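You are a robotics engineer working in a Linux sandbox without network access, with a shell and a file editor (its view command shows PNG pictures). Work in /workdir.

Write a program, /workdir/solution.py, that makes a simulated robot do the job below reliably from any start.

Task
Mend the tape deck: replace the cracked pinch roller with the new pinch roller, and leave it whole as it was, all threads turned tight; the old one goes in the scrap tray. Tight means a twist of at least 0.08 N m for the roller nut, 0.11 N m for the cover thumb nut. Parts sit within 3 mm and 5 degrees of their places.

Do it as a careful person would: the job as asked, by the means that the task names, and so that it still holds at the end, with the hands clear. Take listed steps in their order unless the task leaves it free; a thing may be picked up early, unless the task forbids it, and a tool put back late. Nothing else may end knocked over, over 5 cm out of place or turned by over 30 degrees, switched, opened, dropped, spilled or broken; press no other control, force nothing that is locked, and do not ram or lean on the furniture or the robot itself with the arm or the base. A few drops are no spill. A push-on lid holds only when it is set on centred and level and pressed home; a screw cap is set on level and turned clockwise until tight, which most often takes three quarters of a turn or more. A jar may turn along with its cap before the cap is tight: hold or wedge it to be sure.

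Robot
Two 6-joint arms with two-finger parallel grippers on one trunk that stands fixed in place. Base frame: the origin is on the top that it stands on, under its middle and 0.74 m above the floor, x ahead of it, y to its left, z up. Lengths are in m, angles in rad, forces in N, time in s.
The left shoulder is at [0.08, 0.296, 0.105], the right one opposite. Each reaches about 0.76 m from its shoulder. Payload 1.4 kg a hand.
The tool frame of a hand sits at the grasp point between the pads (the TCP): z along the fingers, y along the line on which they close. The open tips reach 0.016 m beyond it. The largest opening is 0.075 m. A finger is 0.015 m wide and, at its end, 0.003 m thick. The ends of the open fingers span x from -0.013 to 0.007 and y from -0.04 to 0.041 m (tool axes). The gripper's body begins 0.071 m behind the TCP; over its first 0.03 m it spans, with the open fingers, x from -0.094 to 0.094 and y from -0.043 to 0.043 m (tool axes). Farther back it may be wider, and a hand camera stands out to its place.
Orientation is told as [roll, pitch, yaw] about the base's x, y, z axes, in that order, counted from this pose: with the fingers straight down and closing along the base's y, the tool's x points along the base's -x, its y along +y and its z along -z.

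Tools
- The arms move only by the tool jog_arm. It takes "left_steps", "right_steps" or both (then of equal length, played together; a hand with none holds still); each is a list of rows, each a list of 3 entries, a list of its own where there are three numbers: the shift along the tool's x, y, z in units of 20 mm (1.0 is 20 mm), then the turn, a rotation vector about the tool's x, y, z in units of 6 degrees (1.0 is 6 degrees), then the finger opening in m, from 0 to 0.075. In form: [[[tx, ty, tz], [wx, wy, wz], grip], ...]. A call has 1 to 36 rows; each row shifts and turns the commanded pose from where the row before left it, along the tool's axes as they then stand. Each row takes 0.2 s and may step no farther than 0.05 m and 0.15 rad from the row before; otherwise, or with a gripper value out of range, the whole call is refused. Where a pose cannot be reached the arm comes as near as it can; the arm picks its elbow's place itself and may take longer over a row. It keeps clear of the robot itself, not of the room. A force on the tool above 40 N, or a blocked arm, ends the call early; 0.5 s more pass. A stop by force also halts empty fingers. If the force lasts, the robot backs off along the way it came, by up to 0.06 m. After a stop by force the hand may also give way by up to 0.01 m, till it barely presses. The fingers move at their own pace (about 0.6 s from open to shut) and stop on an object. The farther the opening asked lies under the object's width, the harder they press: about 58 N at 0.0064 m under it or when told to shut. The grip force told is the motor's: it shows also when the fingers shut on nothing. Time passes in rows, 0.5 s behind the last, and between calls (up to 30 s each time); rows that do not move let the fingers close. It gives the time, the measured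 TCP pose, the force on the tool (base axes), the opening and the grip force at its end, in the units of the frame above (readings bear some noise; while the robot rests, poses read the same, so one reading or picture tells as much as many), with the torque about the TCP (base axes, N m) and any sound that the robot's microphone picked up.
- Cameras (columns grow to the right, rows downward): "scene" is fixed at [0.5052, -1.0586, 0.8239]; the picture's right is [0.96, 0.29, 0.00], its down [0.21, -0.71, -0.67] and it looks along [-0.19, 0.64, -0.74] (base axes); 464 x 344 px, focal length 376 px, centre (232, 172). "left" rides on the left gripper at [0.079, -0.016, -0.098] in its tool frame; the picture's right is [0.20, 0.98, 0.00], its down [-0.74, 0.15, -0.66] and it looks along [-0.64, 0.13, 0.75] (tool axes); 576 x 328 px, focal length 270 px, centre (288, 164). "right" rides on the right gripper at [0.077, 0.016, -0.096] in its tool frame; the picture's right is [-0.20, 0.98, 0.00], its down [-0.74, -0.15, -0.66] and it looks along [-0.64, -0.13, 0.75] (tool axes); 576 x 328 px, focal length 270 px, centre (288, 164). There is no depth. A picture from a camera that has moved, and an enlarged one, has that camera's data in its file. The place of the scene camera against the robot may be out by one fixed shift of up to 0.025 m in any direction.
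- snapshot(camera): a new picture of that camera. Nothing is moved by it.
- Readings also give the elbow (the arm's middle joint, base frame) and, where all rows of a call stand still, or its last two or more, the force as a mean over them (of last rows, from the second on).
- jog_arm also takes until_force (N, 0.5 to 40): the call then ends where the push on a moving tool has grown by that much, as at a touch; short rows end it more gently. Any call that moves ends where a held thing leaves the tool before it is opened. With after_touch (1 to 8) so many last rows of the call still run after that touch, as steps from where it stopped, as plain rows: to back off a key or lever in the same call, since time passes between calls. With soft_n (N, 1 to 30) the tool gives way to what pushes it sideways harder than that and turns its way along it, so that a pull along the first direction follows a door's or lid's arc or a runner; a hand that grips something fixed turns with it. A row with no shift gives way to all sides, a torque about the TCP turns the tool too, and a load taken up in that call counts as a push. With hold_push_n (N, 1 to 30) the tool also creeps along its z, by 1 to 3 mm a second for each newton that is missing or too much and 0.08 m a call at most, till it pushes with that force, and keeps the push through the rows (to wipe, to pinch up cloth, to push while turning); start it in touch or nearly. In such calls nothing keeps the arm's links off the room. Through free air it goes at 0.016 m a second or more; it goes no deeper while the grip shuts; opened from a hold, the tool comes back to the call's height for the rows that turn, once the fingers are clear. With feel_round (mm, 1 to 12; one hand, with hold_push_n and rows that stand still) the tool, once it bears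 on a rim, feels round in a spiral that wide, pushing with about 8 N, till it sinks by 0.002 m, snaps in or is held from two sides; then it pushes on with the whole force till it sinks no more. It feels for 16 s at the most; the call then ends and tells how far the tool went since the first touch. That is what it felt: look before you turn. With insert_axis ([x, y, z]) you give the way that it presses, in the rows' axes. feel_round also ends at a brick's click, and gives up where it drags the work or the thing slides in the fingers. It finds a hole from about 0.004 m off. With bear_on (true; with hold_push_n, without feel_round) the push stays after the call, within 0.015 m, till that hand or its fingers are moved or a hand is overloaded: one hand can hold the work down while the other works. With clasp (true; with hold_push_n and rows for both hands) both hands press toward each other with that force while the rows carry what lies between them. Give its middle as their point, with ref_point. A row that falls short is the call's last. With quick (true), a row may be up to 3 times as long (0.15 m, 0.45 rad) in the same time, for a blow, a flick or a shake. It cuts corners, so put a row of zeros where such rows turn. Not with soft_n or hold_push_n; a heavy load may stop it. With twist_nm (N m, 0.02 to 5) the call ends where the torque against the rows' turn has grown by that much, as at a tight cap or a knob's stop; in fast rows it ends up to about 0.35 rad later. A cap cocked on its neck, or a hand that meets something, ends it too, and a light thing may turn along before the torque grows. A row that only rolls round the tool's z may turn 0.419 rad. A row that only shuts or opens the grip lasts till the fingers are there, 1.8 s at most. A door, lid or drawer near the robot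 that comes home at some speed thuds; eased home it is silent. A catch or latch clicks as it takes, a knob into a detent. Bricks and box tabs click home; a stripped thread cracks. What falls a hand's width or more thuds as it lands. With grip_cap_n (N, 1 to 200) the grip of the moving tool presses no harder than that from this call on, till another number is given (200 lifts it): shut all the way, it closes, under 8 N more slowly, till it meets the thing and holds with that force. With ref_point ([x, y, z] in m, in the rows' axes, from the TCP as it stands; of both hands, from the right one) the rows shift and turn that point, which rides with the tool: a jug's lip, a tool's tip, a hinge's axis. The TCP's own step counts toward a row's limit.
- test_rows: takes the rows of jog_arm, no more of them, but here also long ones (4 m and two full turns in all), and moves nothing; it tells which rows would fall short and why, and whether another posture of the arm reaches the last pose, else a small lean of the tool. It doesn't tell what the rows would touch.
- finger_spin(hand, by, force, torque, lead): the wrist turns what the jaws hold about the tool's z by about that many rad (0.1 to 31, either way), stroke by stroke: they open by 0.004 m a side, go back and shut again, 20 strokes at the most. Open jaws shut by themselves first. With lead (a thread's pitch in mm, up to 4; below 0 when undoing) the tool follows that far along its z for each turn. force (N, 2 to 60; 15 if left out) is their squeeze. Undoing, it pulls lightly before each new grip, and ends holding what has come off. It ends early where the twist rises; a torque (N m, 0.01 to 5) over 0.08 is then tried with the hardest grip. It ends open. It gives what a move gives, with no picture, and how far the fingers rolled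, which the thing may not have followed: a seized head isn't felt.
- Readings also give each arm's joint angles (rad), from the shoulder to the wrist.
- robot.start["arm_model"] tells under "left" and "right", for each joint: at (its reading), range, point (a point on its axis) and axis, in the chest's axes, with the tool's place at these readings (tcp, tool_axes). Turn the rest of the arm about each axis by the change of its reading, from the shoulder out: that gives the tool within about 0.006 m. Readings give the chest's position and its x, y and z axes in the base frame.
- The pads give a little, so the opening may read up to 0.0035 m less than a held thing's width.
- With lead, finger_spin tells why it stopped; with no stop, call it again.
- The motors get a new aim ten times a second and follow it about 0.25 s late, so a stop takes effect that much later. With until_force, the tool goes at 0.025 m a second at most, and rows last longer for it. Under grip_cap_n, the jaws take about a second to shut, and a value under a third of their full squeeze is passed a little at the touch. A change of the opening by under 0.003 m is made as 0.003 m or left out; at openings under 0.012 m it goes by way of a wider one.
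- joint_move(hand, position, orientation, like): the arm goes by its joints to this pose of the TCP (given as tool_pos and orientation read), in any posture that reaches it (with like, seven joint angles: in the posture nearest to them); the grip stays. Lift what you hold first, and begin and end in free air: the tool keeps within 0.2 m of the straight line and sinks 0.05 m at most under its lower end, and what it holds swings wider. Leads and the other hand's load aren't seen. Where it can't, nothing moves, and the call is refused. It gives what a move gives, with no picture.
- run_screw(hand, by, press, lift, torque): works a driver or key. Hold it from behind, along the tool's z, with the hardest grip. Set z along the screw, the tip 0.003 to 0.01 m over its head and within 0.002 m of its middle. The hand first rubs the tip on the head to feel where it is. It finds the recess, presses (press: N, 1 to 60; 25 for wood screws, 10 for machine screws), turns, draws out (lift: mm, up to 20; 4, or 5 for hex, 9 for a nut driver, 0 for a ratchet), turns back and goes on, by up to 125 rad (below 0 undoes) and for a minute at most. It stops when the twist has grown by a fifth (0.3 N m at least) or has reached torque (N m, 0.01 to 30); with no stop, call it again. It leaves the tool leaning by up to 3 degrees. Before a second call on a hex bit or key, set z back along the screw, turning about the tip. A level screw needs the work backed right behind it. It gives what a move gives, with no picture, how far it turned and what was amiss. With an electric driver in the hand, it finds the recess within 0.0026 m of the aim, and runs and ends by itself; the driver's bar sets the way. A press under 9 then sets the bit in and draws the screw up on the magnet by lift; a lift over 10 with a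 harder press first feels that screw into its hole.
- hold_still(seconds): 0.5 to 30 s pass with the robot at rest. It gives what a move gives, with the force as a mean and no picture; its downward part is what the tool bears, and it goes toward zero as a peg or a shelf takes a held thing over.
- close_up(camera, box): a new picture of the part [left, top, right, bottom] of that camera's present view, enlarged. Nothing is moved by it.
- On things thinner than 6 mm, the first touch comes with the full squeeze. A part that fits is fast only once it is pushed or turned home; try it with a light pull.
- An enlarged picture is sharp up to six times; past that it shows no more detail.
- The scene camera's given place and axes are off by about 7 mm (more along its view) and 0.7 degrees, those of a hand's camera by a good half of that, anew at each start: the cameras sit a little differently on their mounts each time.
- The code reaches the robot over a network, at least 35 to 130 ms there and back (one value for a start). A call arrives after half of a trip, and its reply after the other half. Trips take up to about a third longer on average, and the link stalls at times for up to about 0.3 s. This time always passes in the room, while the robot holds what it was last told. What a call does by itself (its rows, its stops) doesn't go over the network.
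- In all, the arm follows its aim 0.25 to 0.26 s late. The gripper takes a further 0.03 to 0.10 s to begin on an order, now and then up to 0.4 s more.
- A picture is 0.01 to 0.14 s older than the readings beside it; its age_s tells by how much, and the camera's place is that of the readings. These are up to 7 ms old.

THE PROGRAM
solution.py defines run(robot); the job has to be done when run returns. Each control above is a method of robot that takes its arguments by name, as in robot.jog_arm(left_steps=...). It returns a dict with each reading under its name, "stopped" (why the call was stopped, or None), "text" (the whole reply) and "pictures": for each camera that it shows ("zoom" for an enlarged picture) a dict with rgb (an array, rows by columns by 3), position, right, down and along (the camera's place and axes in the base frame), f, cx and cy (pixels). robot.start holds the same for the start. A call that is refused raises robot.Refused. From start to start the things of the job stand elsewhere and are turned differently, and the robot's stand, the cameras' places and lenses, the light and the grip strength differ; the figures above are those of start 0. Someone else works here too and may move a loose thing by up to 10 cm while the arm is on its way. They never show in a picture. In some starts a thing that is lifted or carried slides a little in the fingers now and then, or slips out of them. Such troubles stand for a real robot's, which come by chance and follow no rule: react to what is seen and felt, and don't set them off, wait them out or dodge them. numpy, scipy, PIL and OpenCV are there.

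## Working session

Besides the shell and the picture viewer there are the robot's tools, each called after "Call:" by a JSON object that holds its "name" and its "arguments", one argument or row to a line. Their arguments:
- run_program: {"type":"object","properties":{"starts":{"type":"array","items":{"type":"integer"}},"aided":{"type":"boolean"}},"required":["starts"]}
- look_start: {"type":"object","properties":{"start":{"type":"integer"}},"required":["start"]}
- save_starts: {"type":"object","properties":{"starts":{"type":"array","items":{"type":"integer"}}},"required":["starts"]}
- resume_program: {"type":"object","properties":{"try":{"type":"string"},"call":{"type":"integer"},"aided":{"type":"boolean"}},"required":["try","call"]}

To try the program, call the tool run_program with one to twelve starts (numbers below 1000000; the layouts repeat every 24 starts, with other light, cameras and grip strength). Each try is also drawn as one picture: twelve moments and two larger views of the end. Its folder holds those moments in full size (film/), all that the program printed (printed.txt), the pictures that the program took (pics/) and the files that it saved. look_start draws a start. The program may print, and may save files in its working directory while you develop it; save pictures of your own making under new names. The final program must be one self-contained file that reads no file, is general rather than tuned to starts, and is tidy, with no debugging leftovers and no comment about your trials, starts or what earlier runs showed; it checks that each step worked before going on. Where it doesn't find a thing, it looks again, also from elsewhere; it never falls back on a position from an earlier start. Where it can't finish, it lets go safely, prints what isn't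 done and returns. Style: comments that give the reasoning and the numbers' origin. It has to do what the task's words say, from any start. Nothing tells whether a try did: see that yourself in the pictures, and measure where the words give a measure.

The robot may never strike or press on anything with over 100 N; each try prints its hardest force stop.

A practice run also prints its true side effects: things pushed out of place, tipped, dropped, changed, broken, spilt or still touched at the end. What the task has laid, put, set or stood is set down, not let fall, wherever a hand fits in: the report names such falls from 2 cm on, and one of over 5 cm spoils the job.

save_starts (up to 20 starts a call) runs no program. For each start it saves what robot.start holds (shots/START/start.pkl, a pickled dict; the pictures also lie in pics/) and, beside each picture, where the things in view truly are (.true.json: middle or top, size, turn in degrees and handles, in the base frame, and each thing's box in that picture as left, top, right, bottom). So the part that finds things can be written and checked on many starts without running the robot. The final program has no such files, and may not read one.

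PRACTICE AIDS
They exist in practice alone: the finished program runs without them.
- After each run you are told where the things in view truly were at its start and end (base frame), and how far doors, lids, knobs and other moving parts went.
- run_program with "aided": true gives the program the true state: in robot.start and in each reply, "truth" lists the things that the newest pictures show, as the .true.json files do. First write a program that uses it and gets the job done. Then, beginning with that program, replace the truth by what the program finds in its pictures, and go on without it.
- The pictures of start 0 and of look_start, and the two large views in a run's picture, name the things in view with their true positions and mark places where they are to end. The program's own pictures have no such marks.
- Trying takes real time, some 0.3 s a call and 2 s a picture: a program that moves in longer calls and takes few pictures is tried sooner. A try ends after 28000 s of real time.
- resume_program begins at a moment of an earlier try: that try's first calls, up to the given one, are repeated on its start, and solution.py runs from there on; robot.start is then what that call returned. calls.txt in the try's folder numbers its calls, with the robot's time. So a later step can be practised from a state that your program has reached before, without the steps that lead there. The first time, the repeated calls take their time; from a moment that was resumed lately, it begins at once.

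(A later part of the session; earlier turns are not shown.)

```bash
cd /workdir; cut -c1-150 runs/015_start6/trace.txt | sed 's/ F .* w / w /'; for s in 11 17 19 20 9; do echo == $s; grep -E 'deck|offsets|trim|Error|!!|fit|fingers|real' runs/015_start$s/trace.txt | cut -c1-110 | sed 's/ yaw.*//'; done
```

```text
[0 0s] ===== 0 find the deck
[2 1s] deck 0.61 [ 0.3 -0.4  0.1] -44.00000000000002
[5 5s] fingers 0.94 [  81.9   22.  -103.1]
[5 5s] deck 0.22 [-0.  -0.   0.1] -3.0
[5 5s]   look 0.89 157 [-26.7 -18.7   0.6] [ 4.1 -3.6 -2.9]
[5 5s] STATE s0 real 11
[5 5s] ===== 1 calibrate
[7 8s]   look 0.98 104 [-1.2  2.9  1.3] [-0.1  0.  -0.2]
[9 11s]   look 0.94 214 [-1.3  3.5 -1.1] [0.3 0.2 0.1]
[11 14s]   look 0.94 179 [-0.8  1.5  0.4] [0.  0.3 0.1]
[13 18s]   look 0.96 91 [ 0.3 -1.9  0.4] [-0.   0.1  0.1]
[15 20s]   look 0.94 131 [ 0.7 -0.2  0.6] [-0.1 -0.3 -0.2]
[15 20s] offsets [ 0.   0.  -0.  -5.  -2.   0.1]
[15 20s] STATE s1 real 33
[17 23s]   look 0.89 126 [-0.8  0.9 -1.2] [0.1 0.2 0. ]
[17 23s] survey p [127.2  60.5 148.6] yaw 19.9 tilt [ 4.6 -9. ] w 75.0 0.0
[19 25s]   look 0.90 95 [ 0.5 -0.3  0.6] [-0.1  0.2  0. ]
[19 25s] survey p [132.8  60.6 155.8] yaw -21.3 tilt [ 4.4 -9.1] w 75.0 0.0
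[21 28s]   look 0.89 112 [-1.4 -0.4 -2.4] [-0.3 -0.4 -0.3]
[21 28s] survey p [133.9 137.8 149. ] yaw 8.3 tilt [  8.2 -12.8] w 75.0 0.1
[23 32s]   look 0.97 144 [ 0.8 -0.8  1.4] [0.5 0.2 0.1]
[23 32s] survey p [-148.1   82.9  157.6] yaw 150.2 tilt [ 2.8 -0.7] w 75.0 0.0
[25 34s]   look 0.95 89 [1.1 0.2 0.8] [-1.   0.3  0.4]
[25 34s] survey p [-148.6  157.5  152.2] yaw 150.1 tilt [-0.9  0.2] w 75.0 0.1
[27 37s]   look 1.00 23 [ 0.1 -0.8  0.2] [ 0.6 -0.6 -0.5]
[27 37s] survey p [-239.6   78.3  155.3] yaw 149.7 tilt [0.4 0. ] w 75.0 0.1
[29 39s]   look 0.88 63 [ 0.4  1.1 -0.8] [ 0.9 -0.8 -0.5]
[29 39s] survey p [-239.7  100.3  153.3] yaw 109.7 tilt [-0.4  0. ] w 75.0 0.0
[31 42s]   look 0.00 0 [0. 0. 0.] [0. 0. 0.]
[31 42s] survey p [-259.2   59.5  155.2] yaw -170.2 tilt [3.7 0.5] w 75.0 0.2
[33 46s]   look 0.91 125 [0.4 1.  0.1] [ 0.8 -0.6 -0.3]
[34 48s] moved err [ 0.5  0.2 -0.4] yaw 36.5 tilt [ 0.1 -0.1] w 75.0 0.0
[36 49s]   look 0.93 125 [ 0.4 -0.3 -0. ] [ 0.1 -0.  -0. ]
[36 49s] trim True 1 err [ 0.4 -0.4 -0.4] yaw 36.4 tilt [0.2 0. ] w 75.0 0.0
[37 51s] sunk err [ 0.9  0.3 -4.1] yaw 36.3 tilt [-0.7  1.2] w 75.0 0.1
[38 52s] moved err [-0.  -0.2 -0.7] yaw 36.5 tilt [-0. -0.] w 75.0 0.1
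[40 53s]   look 0.92 126 [-0.1 -0.1 -0.1] [-0.  0. -0.]
[40 53s] trim True 1 err [ 0.   0.1 -0.2] yaw 36.5 tilt [ 0.  -0.2] w 75.0 0.0
[41 55s] sunk err [ 1.   0.2 -4.8] yaw 36.4 tilt [-0.9  1.1] w 75.0 0.0
[42 56s] moved err [1.4 0.4 1.2] yaw 36.4 tilt [ 0.1 -0.2] w 75.0 0.0
[46 59s]   look 0.91 124 [-0.3  0.6  0.1] [ 0.1 -0.1  0. ]
[46 59s] trim True 3 err [-0.1  0.4  0.4] yaw 36.5 tilt [-0.2  0.4] w 75.0 0.1
[47 61s] sunk err [ 1.   0.6 -4.8] yaw 36.5 tilt [-1.2  1.7] w 75.0 0.1
[49 64s]   look 0.94 131 [ 0.2  0.3 -0.8] [0.3 0.5 0.3]
[50 65s] moved err [-0.5 -0.1 -2.1] yaw 22.0 tilt [ 1.1 -2.7] w 75.0 0.1
[60 74s]   look 0.91 135 [ 0.  -0.3 -0.4] [-0.   0.  -0.1]
[60 74s] trim True 9 err [-0.  -0.5 -0.1] yaw 21.8 tilt [ 1.3 -3.3] w 75.0 0.0
[61 76s] sunk err [ 0.6  0.5 -5.8] yaw 21.9 tilt [ 0.8 -2.2] w 75.0 0.1
[62 77s] moved err [-0.9 -0.5 -2.4] yaw 21.9 tilt [ 1.  -2.6] w 75.0 0.2
[65 79s]   look 0.91 135 [-0.2 -0.3  0.1] [ 0.  -0.  -0.1]
[65 79s] trim True 2 err [-0.2 -0.5 -0.2] yaw 21.8 tilt [ 1.2 -3.1] w 75.0 0.1
[66 81s] sunk err [ 0.6  0.2 -4.9] yaw 21.8 tilt [ 0.8 -2.2] w 75.0 0.1
[67 82s] moved err [ 0.1 -0.5 -1.6] yaw 21.9 tilt [ 1.2 -2.8] w 75.0 0.1
[78 93s]   look 0.88 130 [ 0.4 -0.1  0. ] [-0.  -0.   0.1]
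[78 93s] trim False 10 err [ 0.4 -0.1  0.2] yaw 22.0 tilt [ 1.3 -3.2] w 75.0 0.0
[79 94s] sunk err [ 0.6  0.4 -6.5] yaw 22.1 tilt [ 0.9 -2.1] w 75.0 0.0
[81 96s]   look 0.88 146 [-0.2  0.4 -0.3] [ 0.  -0.1  0.1]
[81 96s]   search right thumb nut 0.89 [ 70.   0. 123.]
[82 96s]   fit right thumb nut 0.99 77/78 [ 70.5   0.2 110. ] d [ 0.5  0.1 -0. ] [-0.  0. -0.]
[84 98s]   look 0.93 115 [-0.4  0.4  0.6] [-0.1  0.1 -0.2]
[84 98s] at right thumb nut err [-0.5 -0.   0.1] yaw 21.8 tilt [-0.2  0.5] w 37.0 0.0
== 11
[0 0s] ===== 0 find the deck
[2 1s] deck 0.80 [ 0.3 -0.4  0.1] -44.00000000000002
[5 6s] fingers 0.95 [ 77.9  12.9 -94.7]
[5 6s] deck 0.25 [ 0.  -0.   0.1] -0.0
[5 6s] STATE s0 real 11
[15 22s] offsets [-0.   0.1  0.1  4.8  0.7 -1.3]
[15 22s] STATE s1 real 33
[35 49s] trim True 0 err [-0.1  0.1  0.5]
[48 63s] trim False 10 err [ 0.2 -0.6 -0.3]
[53 68s] trim True 2 err [ 0.3  0.4 -0.1]
[59 75s] trim True 1 err [ 0.2  0.3 -1.1]
[66 82s] trim True 4 err [-0.3  0.   0.5]
[72 88s] trim True 3 err [-0.1 -0.5 -0.2]
[76 91s]   fit right thumb nut 0.99 77/78 [ 70.5   0.2 110. ] d [ 0.4  0.2 -0. ] [-0. -0. -0.]
== 17
[0 0s] ===== 0 find the deck
[2 1s] deck 0.78 [ 0.3 -0.4  0.1] -44.00000000000002
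[5 6s] fingers 0.95 [  82.3   16.1 -104.8]
[5 6s] deck 0.36 [ 0.  -0.   0.1] -9.0
[7 11s] deck 0.87 [ 0.3 -0.4  0.1] -44.00000000000002
[10 16s] fingers 0.95 [  82.5   15.8 -104.8]
[10 16s] deck 0.37 [ 0.  -0.   0.1] -6.000000000000001
[10 16s] STATE s0 real 27
[20 31s] offsets [-0.   0.   0.1  1.7 -0.7 -4.6]
[20 31s] STATE s1 real 47
[44 62s] trim True 4 err [-0.4  1.3  0.4]
[48 66s] trim True 1 err [0.6 0.3 0.5]
[52 70s] trim True 1 err [-0.1 -0.5 -0.5]
[61 80s] trim True 4 err [ 0.6  0.1 -0.6]
[66 84s] trim True 2 err [ 0.1 -0.1 -0.2]
[79 97s] trim False 10 err [-0.  -0.2 -0.1]
[83 100s]   fit right thumb nut 0.97 76/78 [ 70.6  -0.1 110. ] d [ 0.6 -0.1 -0. ] [-0.  0.  0.]
== 19
[0 0s] ===== 0 find the deck
[2 1s] deck 0.88 [ 0.3 -0.3  0.1] -44.00000000000002
[5 6s] fingers 0.95 [  86.4   11.9 -103.6]
[5 6s] deck 0.39 [ 0.  -0.   0.1] -3.0
[5 6s] STATE s0 real 12
[15 22s] offsets [ 0.  -0.  -0.   4.5 -0.1 -0.8]
[15 22s] STATE s1 real 33
[42 57s] trim True 7 err [-0.2 -0.2  0.1]
[48 63s] trim True 3 err [-0.1 -0.1 -0.2]
[55 70s] trim True 4 err [ 0.3 -0.4 -0.5]
[61 77s] trim True 1 err [-0.   0.1 -1.1]
[67 83s] trim True 3 err [ 0.4 -1.2 -0.2]
[75 91s] trim True 5 err [-0.5  0.7 -0.4]
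[79 95s]   fit right thumb nut 0.94 73/78 [ 70.4   0.3 110. ] d [0.3 0.3 0. ] [-0.  0.  0.]
== 20
[0 0s] ===== 0 find the deck
[2 1s] deck 0.84 [ 0.3 -0.4  0.1] -44.00000000000002
[5 6s] fingers 0.92 [ 74.6  12.1 -94.1]
[5 6s] deck 0.26 [-0.  -0.   0.1] -3.0
[5 6s] STATE s0 real 12
[15 21s] offsets [ 0.  -0.   0.1  1.1 -0.6 -0.8]
[15 21s] STATE s1 real 34
[39 54s] trim True 4 err [ 0.1 -0.2 -0.4]
[51 66s] trim True 9 err [-0.8  0.2 -0.1]
[64 80s] trim False 10 err [ 0.2 -1.6  0.2]
[76 93s] trim True 7 err [ 0.7  0.1 -0.5]
[85 102s] trim True 6 err [-0.  -0.5 -0.4]
[95 113s] trim True 7 err [ 0.5 -0.1 -0.5]
[99 116s]   fit right thumb nut 1.00 78/78 [ 70.3   0.4 110. ] d [ 0.3  0.3 -0. ] [-0. -0.  0.]
== 9
[0 0s] ===== 0 find the deck
[2 1s] deck 0.77 [ 0.3 -0.4  0.1] -44.00000000000002
[5 6s] fingers 1.00 [ 70.4  13.6 -89.1]
[5 6s] deck 0.24 [0.  0.  0.1] 3.0
[5 6s] STATE s0 real 11
[15 22s] offsets [ 0.  -0.2  0.1  5.3 -0.8  2.5]
[15 22s] STATE s1 real 35
[39 54s] trim True 4 err [0.1 0.3 0.1]
[48 64s] trim True 6 err [-0.1 -0.1  0.1]
[53 69s] trim True 2 err [0.1 0.2 0.4]
[68 85s] trim False 10 err [ 0.4 -0.5 -0.8]
[81 99s] trim False 10 err [-0.5  0.4  0.2]
[86 104s] trim True 2 err [-0.2  0.1  0.5]
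[90 108s]   fit right thumb nut 0.87 68/78 [ 70.3   0.4 110. ] d [0.3 0.4 0. ] [-0. -0. -0.]
```

```bash
cd /workdir && ls src dev tmp runs | head -100 && wc -l src/*.py
```

```text
dev:
build.sh
e1.py
e10.py
e2.py
e3.py
e4.py
e5.py
e6.py
e7.py
e8.py
e9.py
harness.py
xlib.py

runs:
002_start1
004_start12
005_start0
006_start1
006_start12
006_start2
006_start3
006_start5
006_start8
007_start1
008_start1
009_start1
010_start1
010_start2
011_start1
011_start2
011_start3
011_start4
012_start1
012_start3
013_start1
014_start1
015_start11
015_start17
015_start19
015_start20
015_start6
015_start9

src:
10_geometry.py
20_edges.py
30_shapes.py
40_arm.py
50_eyes.py
60_job.py

tmp:
V.pkl
a.png
ba.py
ba2.py
d0.png
d1.png
d2.png
d3.png
d4.png
d5.png
d6.png
d7.png
d8.png
d9.png
deckfind.py
fd.pkl
fing.py
fing2.py
fing3.py
fing4.py
jm.py
kin.py
lib.py
m.png
m0.png
m1.png
mont.py
mount.pkl
poses.pkl
r1.png
r2.png
s2.py
s3.py
stiff.py
tile.py
trace.txt
tri.py
trk.py
  134 src/10_geometry.py
  214 src/20_edges.py
   92 src/30_shapes.py
  200 src/40_arm.py
  147 src/50_eyes.py
  269 src/60_job.py
 1056 total
```

```bash
cd /workdir && cat src/0*.py src/10_geometry.py src/20_edges.py src/30_shapes.py
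```

```text
import cv2
import numpy as np
from scipy.optimize import least_squares
from scipy.spatial.transform import Rotation

MM = 1e-3
DEG = np.pi / 180
WIDE = 0.075        # the gripper's largest opening


class Failure(Exception):
    """A step did not work and cannot be repaired."""


# ---------------------------------------------------------------- geometry

def wrapped(angle):
    return (angle + np.pi) % (2 * np.pi) - np.pi


def turn(vector):
    return Rotation.from_rotvec(vector).as_matrix()


def turn_vector(matrix):
    return Rotation.from_matrix(matrix[:3, :3]).as_rotvec()


def frame(point=(0, 0, 0), axes=None):
    result = np.eye(4)
    result[:3, 3] = point
    if axes is not None:
        result[:3, :3] = axes
    return result


def inverse(pose):
    return frame(-pose[:3, :3].T @ pose[:3, 3], pose[:3, :3].T)


def apply(pose, points):
    return np.asarray(points) @ pose[:3, :3].T + pose[:3, 3]


def nudged(pose, step):
    """The pose shifted by step[:3] and turned about its own origin by step[3:]."""
    return frame(pose[:3, 3] + step[:3], turn(step[3:]) @ pose[:3, :3])


def difference(pose, other):
    """The step that nudges other to pose."""
    return np.r_[pose[:3, 3] - other[:3, 3], turn_vector(pose[:3, :3] @ other[:3, :3].T)]


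FINGERS_DOWN = np.diag([-1.0, 1.0, -1.0])


def upright(point, yaw):
    """A tool pose with the fingers straight down; the hand camera looks along yaw."""
    return frame(point, turn([0, 0, yaw]) @ FINGERS_DOWN)


def yaw_of(tool):
    return np.arctan2(-tool[1, 0], -tool[0, 0])


def level(point, yaw=0.0):
    """The pose of a thing that stands level."""
    return frame(point, turn([0, 0, yaw]))


def heading(pose):
    return np.arctan2(pose[1, 0], pose[0, 0])


def raised(pose, height):
    return frame(pose[:3, 3] + [0, 0, height], pose[:3, :3])


def read_pose(reading):
    axes = Rotation.from_euler('xyz', reading['right_orientation']).as_matrix()
    return frame(reading['right_tool_pos'], axes @ FINGERS_DOWN)


class Kinematics:
    """The right arm's six joints (the model's third entry is a fixed dummy)."""
    JOINTS = [0, 1, 3, 4, 5, 6]

    def __init__(self, start):
        model = start['arm_model']['right']
        chest = frame(start['chest position'], np.array(start['chest axes']).T)
        self.at = np.array(model['at'])[self.JOINTS]
        self.low, self.high = np.array(model['range'])[self.JOINTS].T
        self.points = apply(chest, np.array(model['point'])[self.JOINTS])
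        axes = np.array(model['axis'])[self.JOINTS] @ chest[:3, :3].T
        self.axes = axes / np.linalg.norm(axes, axis=1, keepdims=True)
        tool_axes = Rotation.from_matrix(np.array(model['tool_axes']).T).as_matrix()
        self.tool = chest @ frame(model['tcp'], tool_axes)

    def forward(self, joints):
        """The tool's pose and the Jacobian of its shift and turn."""
        chain, points, axes = np.eye(4), [], []
        for point, axis, r in zip(self.points, self.axes, turn(self.axes * (joints - self.at)[:, None])):
            points.append(apply(chain, point))
            axes.append(chain[:3, :3] @ axis)
            chain = chain @ frame(point - r @ point, r)
        tool = chain @ self.tool
        return tool, np.c_[np.cross(axes, tool[:3, 3] - points), axes].T

    def pose(self, joints):
        return self.forward(joints)[0]

    def solve(self, target, joints, low, high):
        """Joints within low..high for the target; out of reach, the tool leans but keeps its place."""
        weight = np.array([1, 1, 1, 0.01, 0.01, 0.01])
        joints = np.clip(joints, low, high)
        for _ in range(40):
            tool, jacobian = self.forward(joints)
            error, jacobian = weight * difference(target, tool), weight[:, None] * jacobian
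            free = np.ones(6, bool)
            for _ in range(3):
                step = np.zeros(6)
                part = jacobian[:, free]
                step[free] = np.linalg.solve(part.T @ part + 1e-8 * np.eye(free.sum()), part.T @ error)
                blocked = ((joints <= low) & (step < 0)) | ((joints >= high) & (step > 0))
                if not blocked.any():
                    break
                free &= ~blocked
            size = np.abs(step).max()
            joints = np.clip(joints + step * min(1, 0.3 / max(size, 1e-9)), low, high)
            if size < 1e-5:
                break
        return joints


# ---------------------------------------------------------------- fitting outlines to pictures
# An outline is an array with a row per sample: point, tangent, outward direction and
# polarity (+1: brighter outside, -1: darker outside, 0: either).

def line(a, b, outward, count, polarity):
    a, b = np.array(a) * MM, np.array(b) * MM
    share = 0.03 + 0.94 * (np.arange(count) + 0.5) / count
    fixed = np.r_[(b - a) / np.linalg.norm(b - a), outward, polarity]
    return np.c_[a + share[:, None] * (b - a), np.tile(fixed, (count, 1))]


def circle(centre, radius, count, polarity):
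    angle = (np.arange(count) + 0.5) * 2 * np.pi / count
    out = np.c_[np.cos(angle), np.sin(angle), 0 * angle]
    return np.c_[(np.array(centre) + radius * out) * MM, np.cross([0, 0, 1], out), out, np.full(count, polarity)]


def rectangle(x0, x1, y0, y1, z, spacing, polarity):
    nx, ny = int((x1 - x0) / spacing), int((y1 - y0) / spacing)
    return np.vstack([line((x0, y0, z), (x1, y0, z), (0, -1, 0), nx, polarity),
                      line((x0, y1, z), (x1, y1, z), (0, 1, 0), nx, polarity),
                      line((x0, y0, z), (x0, y1, z), (-1, 0, 0), ny, polarity),
                      line((x1, y0, z), (x1, y1, z), (1, 0, 0), ny, polarity)])


def facing(outline, eye):
    """Which samples lie on a side that is turned towards the eye."""
    return np.sum(outline[:, 6:9] * (eye - outline[:, :3]), axis=1) > 0


def box(x0, x1, y0, y1, z0, z1):
    return np.array([(x, y, z) for x in (x0, x1) for y in (y0, y1) for z in (z0, z1)]) * MM


def drum(x, y, radius, z0, z1):
    return np.vstack([circle((x, y, z), radius, 12, 0)[:, :3] for z in (z0, z1)])


class Picture:
    """A picture with its lens. A view is the pose of some thing in the camera's axes."""

    def __init__(self, data):
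        self.rgb = data['rgb']
        self.size = np.array(self.rgb.shape[1::-1])
        self.focal = data['f']
        self.centre = np.array([data['cx'], data['cy']]) - 0.5      # pixel centres are whole numbers here
        axes = np.array([data['right'], data['down'], data['along']]).T
        self.camera = frame(data['position'], Rotation.from_matrix(axes).as_matrix())
        # A lens blurs light, not grey values: edges lie true only once the gamma is undone.
        self.light = cv2.GaussianBlur((self.rgb.astype(np.float32) / 255) ** 2.2, (0, 0), 0.7)

    def project(self, view, points):
        seen = apply(view, points)
        return self.focal * seen[..., :2] / np.maximum(seen[..., 2:], 0.005) + self.centre

    def on_plane(self, view, pixel, height):
        """Where the pixel's ray meets the plane z = height of the viewed frame."""
        camera = inverse(view)
        ray = camera[:3, :3] @ np.r_[(np.asarray(pixel) - self.centre) / self.focal, 1]
        return camera[:3, 3] + ray * (height - camera[2, 3]) / ray[2]

    def mask(self, view, solids, margin=3):
        """The pixels that convex solids (arrays of corners) cover."""
        covered = np.zeros(self.rgb.shape[:2], np.uint8)
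        for corners in solids:
            if apply(view, corners)[:, 2].min() > 0.005:
                hull = cv2.convexHull(np.round(self.project(view, corners)).astype(np.int32))
                cv2.fillConvexPoly(covered, hull, 1)
                cv2.polylines(covered, [hull], True, 1, 2 * margin)
        return covered > 0

    def shows(self, view, points, hidden=None):
        pixels = np.round(self.project(view, points)).astype(int)
        inside = np.all((pixels > 3) & (pixels < self.size - 4), axis=1) & (apply(view, points)[:, 2] > 0.02)
        if hidden is not None:
            inside[inside] = ~hidden[pixels[inside, 1], pixels[inside, 0]]
        return inside

    def normals(self, view, outline):
        """The samples' pixels and their outward normals in the picture."""
        pixels = self.project(view, outline[:, :3])
        along = self.project(view, outline[:, :3] + 1e-4 * outline[:, 3:6]) - pixels
        out = self.project(view, outline[:, :3] + 1e-4 * outline[:, 6:9]) - pixels
        normals = along[:, ::-1] * [1, -1] / (np.linalg.norm(along, axis=1, keepdims=True) + 1e-12)
        return pixels, normals * np.where(np.sum(normals * out, axis=1) < 0, -1, 1)[:, None]

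    def sample(self, image, pixels):
        pixels = pixels.astype(np.float32)
        return cv2.remap(image, pixels[..., 0], pixels[..., 1], cv2.INTER_LINEAR, borderMode=cv2.BORDER_REPLICATE)

    def edges(self, pixels, normals, polarity, reach):
        """Offset along each normal to the best edge within reach, and its contrast in grey values."""
        offsets = np.arange(-reach - 1.5, reach + 1.51, 0.5)
        grid = pixels[:, None] + offsets[None, :, None] * normals[:, None]
        side = (normals[:, ::-1] * [1, -1])[:, None]
        profile = sum(self.sample(self.light, grid + k * side) for k in (-1.5, 0, 1.5)) / 3
        rise, offsets = profile[:, 4:] - profile[:, :-4], offsets[2:-2]
        slope = np.where(polarity[:, None] * rise.sum(2) < 0, 0, np.linalg.norm(rise, axis=2))
        brightness = (profile[:, 4:] + profile[:, :-4]).mean(2) / 2 + 0.01
        contrast = (slope * 255 / 2.2 * brightness ** (1 / 2.2 - 1))[:, 1:-1]
        contrast *= (slope[:, 1:-1] >= slope[:, :-2]) & (slope[:, 1:-1] >= slope[:, 2:])
        best = np.argmax(contrast * (1 - 0.5 * (offsets[1:-1] / (reach + 1)) ** 2), axis=1)
        rows = np.arange(len(best))
        a, b, c = (slope[rows, best + k] for k in range(3))
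        peak = np.clip(0.5 * (a - c) / np.minimum(a - 2 * b + c, -1e-9), -1, 1)
        return offsets[best + 1] + 0.5 * peak, contrast[rows, best]

    def gradient_field(self, blur, hidden=None):
        """Gradients of about unit length at clear edges, whatever the lighting."""
        grey = cv2.GaussianBlur(np.log(self.rgb.astype(np.float32).mean(2) + 20), (0, 0), blur)
        field = np.dstack([cv2.Sobel(grey, cv2.CV_32F, 1, 0), cv2.Sobel(grey, cv2.CV_32F, 0, 1)])
        field /= np.linalg.norm(field, axis=2, keepdims=True) + 0.4 / blur
        if hidden is not None:
            field[hidden] = 0
        return field


class Fit:
    """Moves a body, by edges in a picture, from a guessed pose to its true one.

    world is the view of the frame in which the pose counts; outline(view) gives the body's
    visible samples; spread is how far the guess may be out (x, y, z and three turns).
    """

    def __init__(self, picture, world, guess, outline, spread, reaches, least_contrast=10):
        self.pose, self.share, self.count = guess, 0.0, 0
        prior = np.diag(1 / np.asarray(spread, float) ** 2)
        self.information = np.zeros((6, 6))
        for reach in reaches:
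            samples = outline(world @ self.pose)
            if len(samples) < 6:
                self.share, self.count = 0.0, 0
                return
            pixels, normals = picture.normals(world @ self.pose, samples)
            offsets, contrast = picture.edges(pixels, normals, samples[:, 9], reach)
            found = contrast > least_contrast
            goals, normals, points = (pixels + offsets[:, None] * normals)[found], normals[found], samples[found, :3]
            scale = max(reach / 5, 0.3)
            for _ in range(5):
                seen = apply(world @ self.pose, points)
                misses = np.sum((goals - picture.project(world @ self.pose, points)) * normals, axis=1)
                pull = np.c_[normals, -np.sum(normals * seen[:, :2], axis=1) / seen[:, 2]]
                pull = (pull * picture.focal / seen[:, 2:]) @ world[:3, :3]
                jacobian = np.c_[pull, np.cross(points @ self.pose[:3, :3].T, pull)]
                # Cauchy weights; neighbouring samples err alike, so each counts for a quarter.
                weighted = jacobian.T / (4 * (scale ** 2 + misses ** 2))
                self.information = weighted @ jacobian
                step = np.linalg.solve(self.information + prior,
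                                       weighted @ misses - prior @ difference(self.pose, guess))
                self.pose = nudged(self.pose, step)
            self.count = int(np.sum(np.abs(misses) < 2.5 * scale))
            self.share = self.count / len(samples)


def best_shift(picture, field, view, samples, reach, stride):
    """The shift in pixels that lays the samples best on the gradient field, and its score."""
    pixels, normals = picture.normals(view, samples)
    steps = np.arange(-reach, reach + 1, stride)
    shifts = np.stack(np.meshgrid(steps, steps), -1).reshape(-1, 2)
    grid = (pixels[None] + shifts[:, None]).astype(np.float32)
    along = np.einsum('sij,ij->si', cv2.remap(field, grid[..., 0], grid[..., 1], cv2.INTER_NEAREST), normals)
    scores = np.where(samples[:, 9] == 0, 0.6 * np.abs(along), along * samples[:, 9]).sum(1)
    return shifts[scores.argmax()], scores.max()



class TopView:
    """A picture redrawn as seen from above, on the level plane through centre, for searching."""

    def __init__(self, picture, view, centre, reach, cell, hidden=None):
        steps = np.arange(-reach, reach + cell / 2, cell)
        self.cell = cell
        self.points = centre + np.stack(np.meshgrid(steps, steps, [0]), -1)[:, :, 0]
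        seen = picture.shows(view, self.points.reshape(-1, 3), hidden).reshape(self.points.shape[:2])
        self.seen = cv2.erode(seen.astype(np.uint8), np.ones((3, 3), np.uint8)) > 0
        pixels_a_cell = cell * picture.focal / np.linalg.norm(apply(view, centre))
        smooth = cv2.GaussianBlur(picture.rgb.astype(np.float32), (0, 0), max(0.4 * pixels_a_cell, 0.4))
        self.colour = picture.sample(smooth, picture.project(view, self.points))

    def edge_maps(self):
        """The edges' direction as a doubled angle, of about unit length wherever the colour changes."""
        colour = cv2.GaussianBlur(np.log(self.colour + 20), (0, 0), 0.8)
        dy, dx = np.gradient(colour, axis=(0, 1))
        scale = self.seen / (np.sum(dx * dx + dy * dy, axis=2) + 0.001)
        return np.dstack([np.sum(dx * dx - dy * dy, axis=2) * scale, np.sum(2 * dx * dy, axis=2) * scale])

    def scores(self, maps, points, weights):
        """For each place, the mean of the maps at the points about it, times their weights."""
        cells = np.round(points[:, :2] / self.cell).astype(int)
        half = np.abs(cells).max()
        kernel = np.zeros((2 * half + 1, 2 * half + 1, maps.shape[2]), np.float32)
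        np.add.at(kernel, (cells[:, 1] + half, cells[:, 0] + half), weights / len(points))
        return sum(cv2.filter2D(maps[..., k].astype(np.float32), -1, kernel[..., k], borderType=cv2.BORDER_CONSTANT)
                   for k in range(maps.shape[2]))

    def best(self, score_map, yaws, allowed=True):
        """The level pose, among the yaws and allowed places, where score_map(pose) is highest."""
        best = (-np.inf, None)
        for yaw in yaws:
            scores = np.where(allowed, score_map(level((0, 0, 0), yaw)), -1)
            if scores.max() > best[0]:
                best = (scores.max(), level(self.points.reshape(-1, 3)[scores.argmax()], yaw))
        return best

    def find(self, outline, yaws=(0,), allowed=True):
        """The score, 1 at the most, and the pose at which an outline lies best on the edges."""
        maps = self.edge_maps()

        def score_map(pose):
            x, y, _ = apply(pose, outline[:, 6:9]).T
            return self.scores(maps, apply(pose, outline[:, :3]), np.c_[x * x - y * y, 2 * x * y])

        return self.best(score_map, yaws, allowed)

# ---------------------------------------------------------------- shapes, in mm, measured from pictures
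# Deck frame: the origin is on the table midway between the two cover studs, x runs along the
# cover from the supply side to the take-up side, y towards the reels, z up.

DECK_TOP = 68.5
STUDS = (-70, 70)
SPINDLE = (20, -4)
COVER_FOOT = 69


def deck_outline(eye):
    parts = [rectangle(-78.2, 78.2, -36.2, 36.9, DECK_TOP + 0.2, 5, 1),         # the dark plate
             line((-169, -46.6, DECK_TOP), (169, -46.6, DECK_TOP), (0, -1, 0), 50, 0),
             line((-169, 221.7, DECK_TOP), (169, 221.7, DECK_TOP), (0, 1, 0), 50, 0)]
    for side in (-1, 1):
        reel = circle((88 * side, 138, 73.5), 43.55, 48, 1)
        reel[facing(reel, eye), 2] = DECK_TOP * MM      # its near side shows its foot
        parts += [reel, circle((140 * side, 30, 85.7), 11, 16, 0)]
        if side * eye[0] < 169 * MM:                    # a wooden cheek, seen from the inside
            parts += [line((169.15 * side, -46, DECK_TOP), (169.15 * side, 221, DECK_TOP), (side, 0, 0), 40, -1),
                      line((181.4 * side, -46, 69.85), (181.4 * side, 221, 69.85), (side, 0, 0), 40, 1)]
    return np.vstack(parts)


# The deck's plan, for searching, and what stands on it and can hide its edges.
DECK_PLAN = np.vstack([rectangle(-181.4, 181.4, -46.6, 221.7, 0, 8, 0),
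                       circle((-88, 138, 0), 43.55, 48, 0), circle((88, 138, 0), 43.55, 48, 0)])
DECK_SOLID = box(-182, 182, -47, 222, 0, 70)
FIXTURES = [drum(-70, 0, 5, 68, 123), drum(70, 0, 5, 68, 123), box(-51, -19, 0, 18, 68, 89),
            drum(20, 17, 3, 68, 91), drum(20, -4, 3, 68, 103)]


class Ring:
    """A round part with a bore. Its frame lies in the middle of its underside; place is its pose
    in the deck frame and, while it is carried, held is its pose in the tool frame."""
    yaws = (0,)
    grip_height = 18 * MM       # the fingertips, 16 mm beyond the TCP, stay 2 mm above the underside

    def __init__(self, name, radii, height, place=None):
        self.name, self.width, self.height = name, 2 * radii[0] * MM, height * MM
        self.face = np.vstack([circle((0, 0, height), radius, int(4 * radius) + 12, 0) for radius in radii])
        self.solid = drum(0, 0, radii[0] + 0.5, 0, height)
        self.place, self.held = None if place is None else level(np.array(place) * MM), None

    def outline(self, eye):
        return self.face


class Cover:
    """The head cover, with its frame in the middle of its foot."""
    name, width, height = 'head cover', 56 * MM, 41 * MM
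    yaws = np.arange(0, 180, 2) * DEG
    grip_height = 22 * MM       # held low, so that the hand can lift it over the studs without leaning
    label, rim = rectangle(-52.1, 52.1, -12.2, 12.2, 42.1, 3, -1), rectangle(-86, 86, -28, 28, 41, 5, 0)
    face = np.vstack([label, rim])
    solid = box(-86, 86, -28, 28, 0, 42)

    def __init__(self):
        self.place, self.held = level((0, 0, COVER_FOOT * MM)), None

    def outline(self, eye):
        holes = [circle((x, 0, 41), 3.5, 12, 0) for x in STUDS]
        return np.vstack([self.label, self.rim[~facing(self.rim, eye)], *holes])


# A finger's outline in the tool frame, y counted from its inner face: the outer edge
# from the tip upwards, and the inner face's edge across the tip and up its far side.
FINGER_OUTER = np.array([(6.8, 2.76, 16.2), (6.86, 7.71, -12.0), (6.88, 23.29, -49.5)])
FINGER_INNER = np.array([(6.22, 0.07, 15.46), (-4.14, 0.07, 15.62), (-15.7, 0.07, 2.85), (-36.6, 0, -21.7)])
FINGER_ROOT = np.array([(8, 26, -58), (8, 0, -58), (-50, 0, -40)])


def finger_outline(opening):
    parts = []
    for side in (-1, 1):
        outer, inner = ((p + [0, opening / 2 / MM, 0]) * [1, side, 1] for p in (FINGER_OUTER, FINGER_INNER))
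        parts += [line(outer[0], outer[1], (0, side, 0), 20, 1), line(outer[1], outer[2], (0, side, 0), 16, 1)]
        if side < 0 or opening > 0.042:                 # else the camera is behind that inner face
            parts += [line(inner[0], inner[1], (0, -side, 0), 8, 1), line(inner[1], inner[2], (0, -side, 0), 14, 1)]
        parts.append(line(0.9 * outer[0] + 0.1 * inner[0], 0.4 * outer[0] + 0.6 * inner[0], (0.3, 0, 1), 3, 1))
    return np.vstack(parts)


def hand_solids(opening):
    solids = [box(-50, 12, -70, 70, -75, -57)]
    for side in (-1, 1):
        for corners in (np.vstack([FINGER_OUTER[:2], FINGER_INNER]),
                        np.vstack([FINGER_OUTER[1:], FINGER_INNER[2:], FINGER_ROOT])):
            solids.append((corners * MM + [0, opening / 2, 0]) * [1, side, 1])
    return solids
cat: 'src/0*.py': No such file or directory
```

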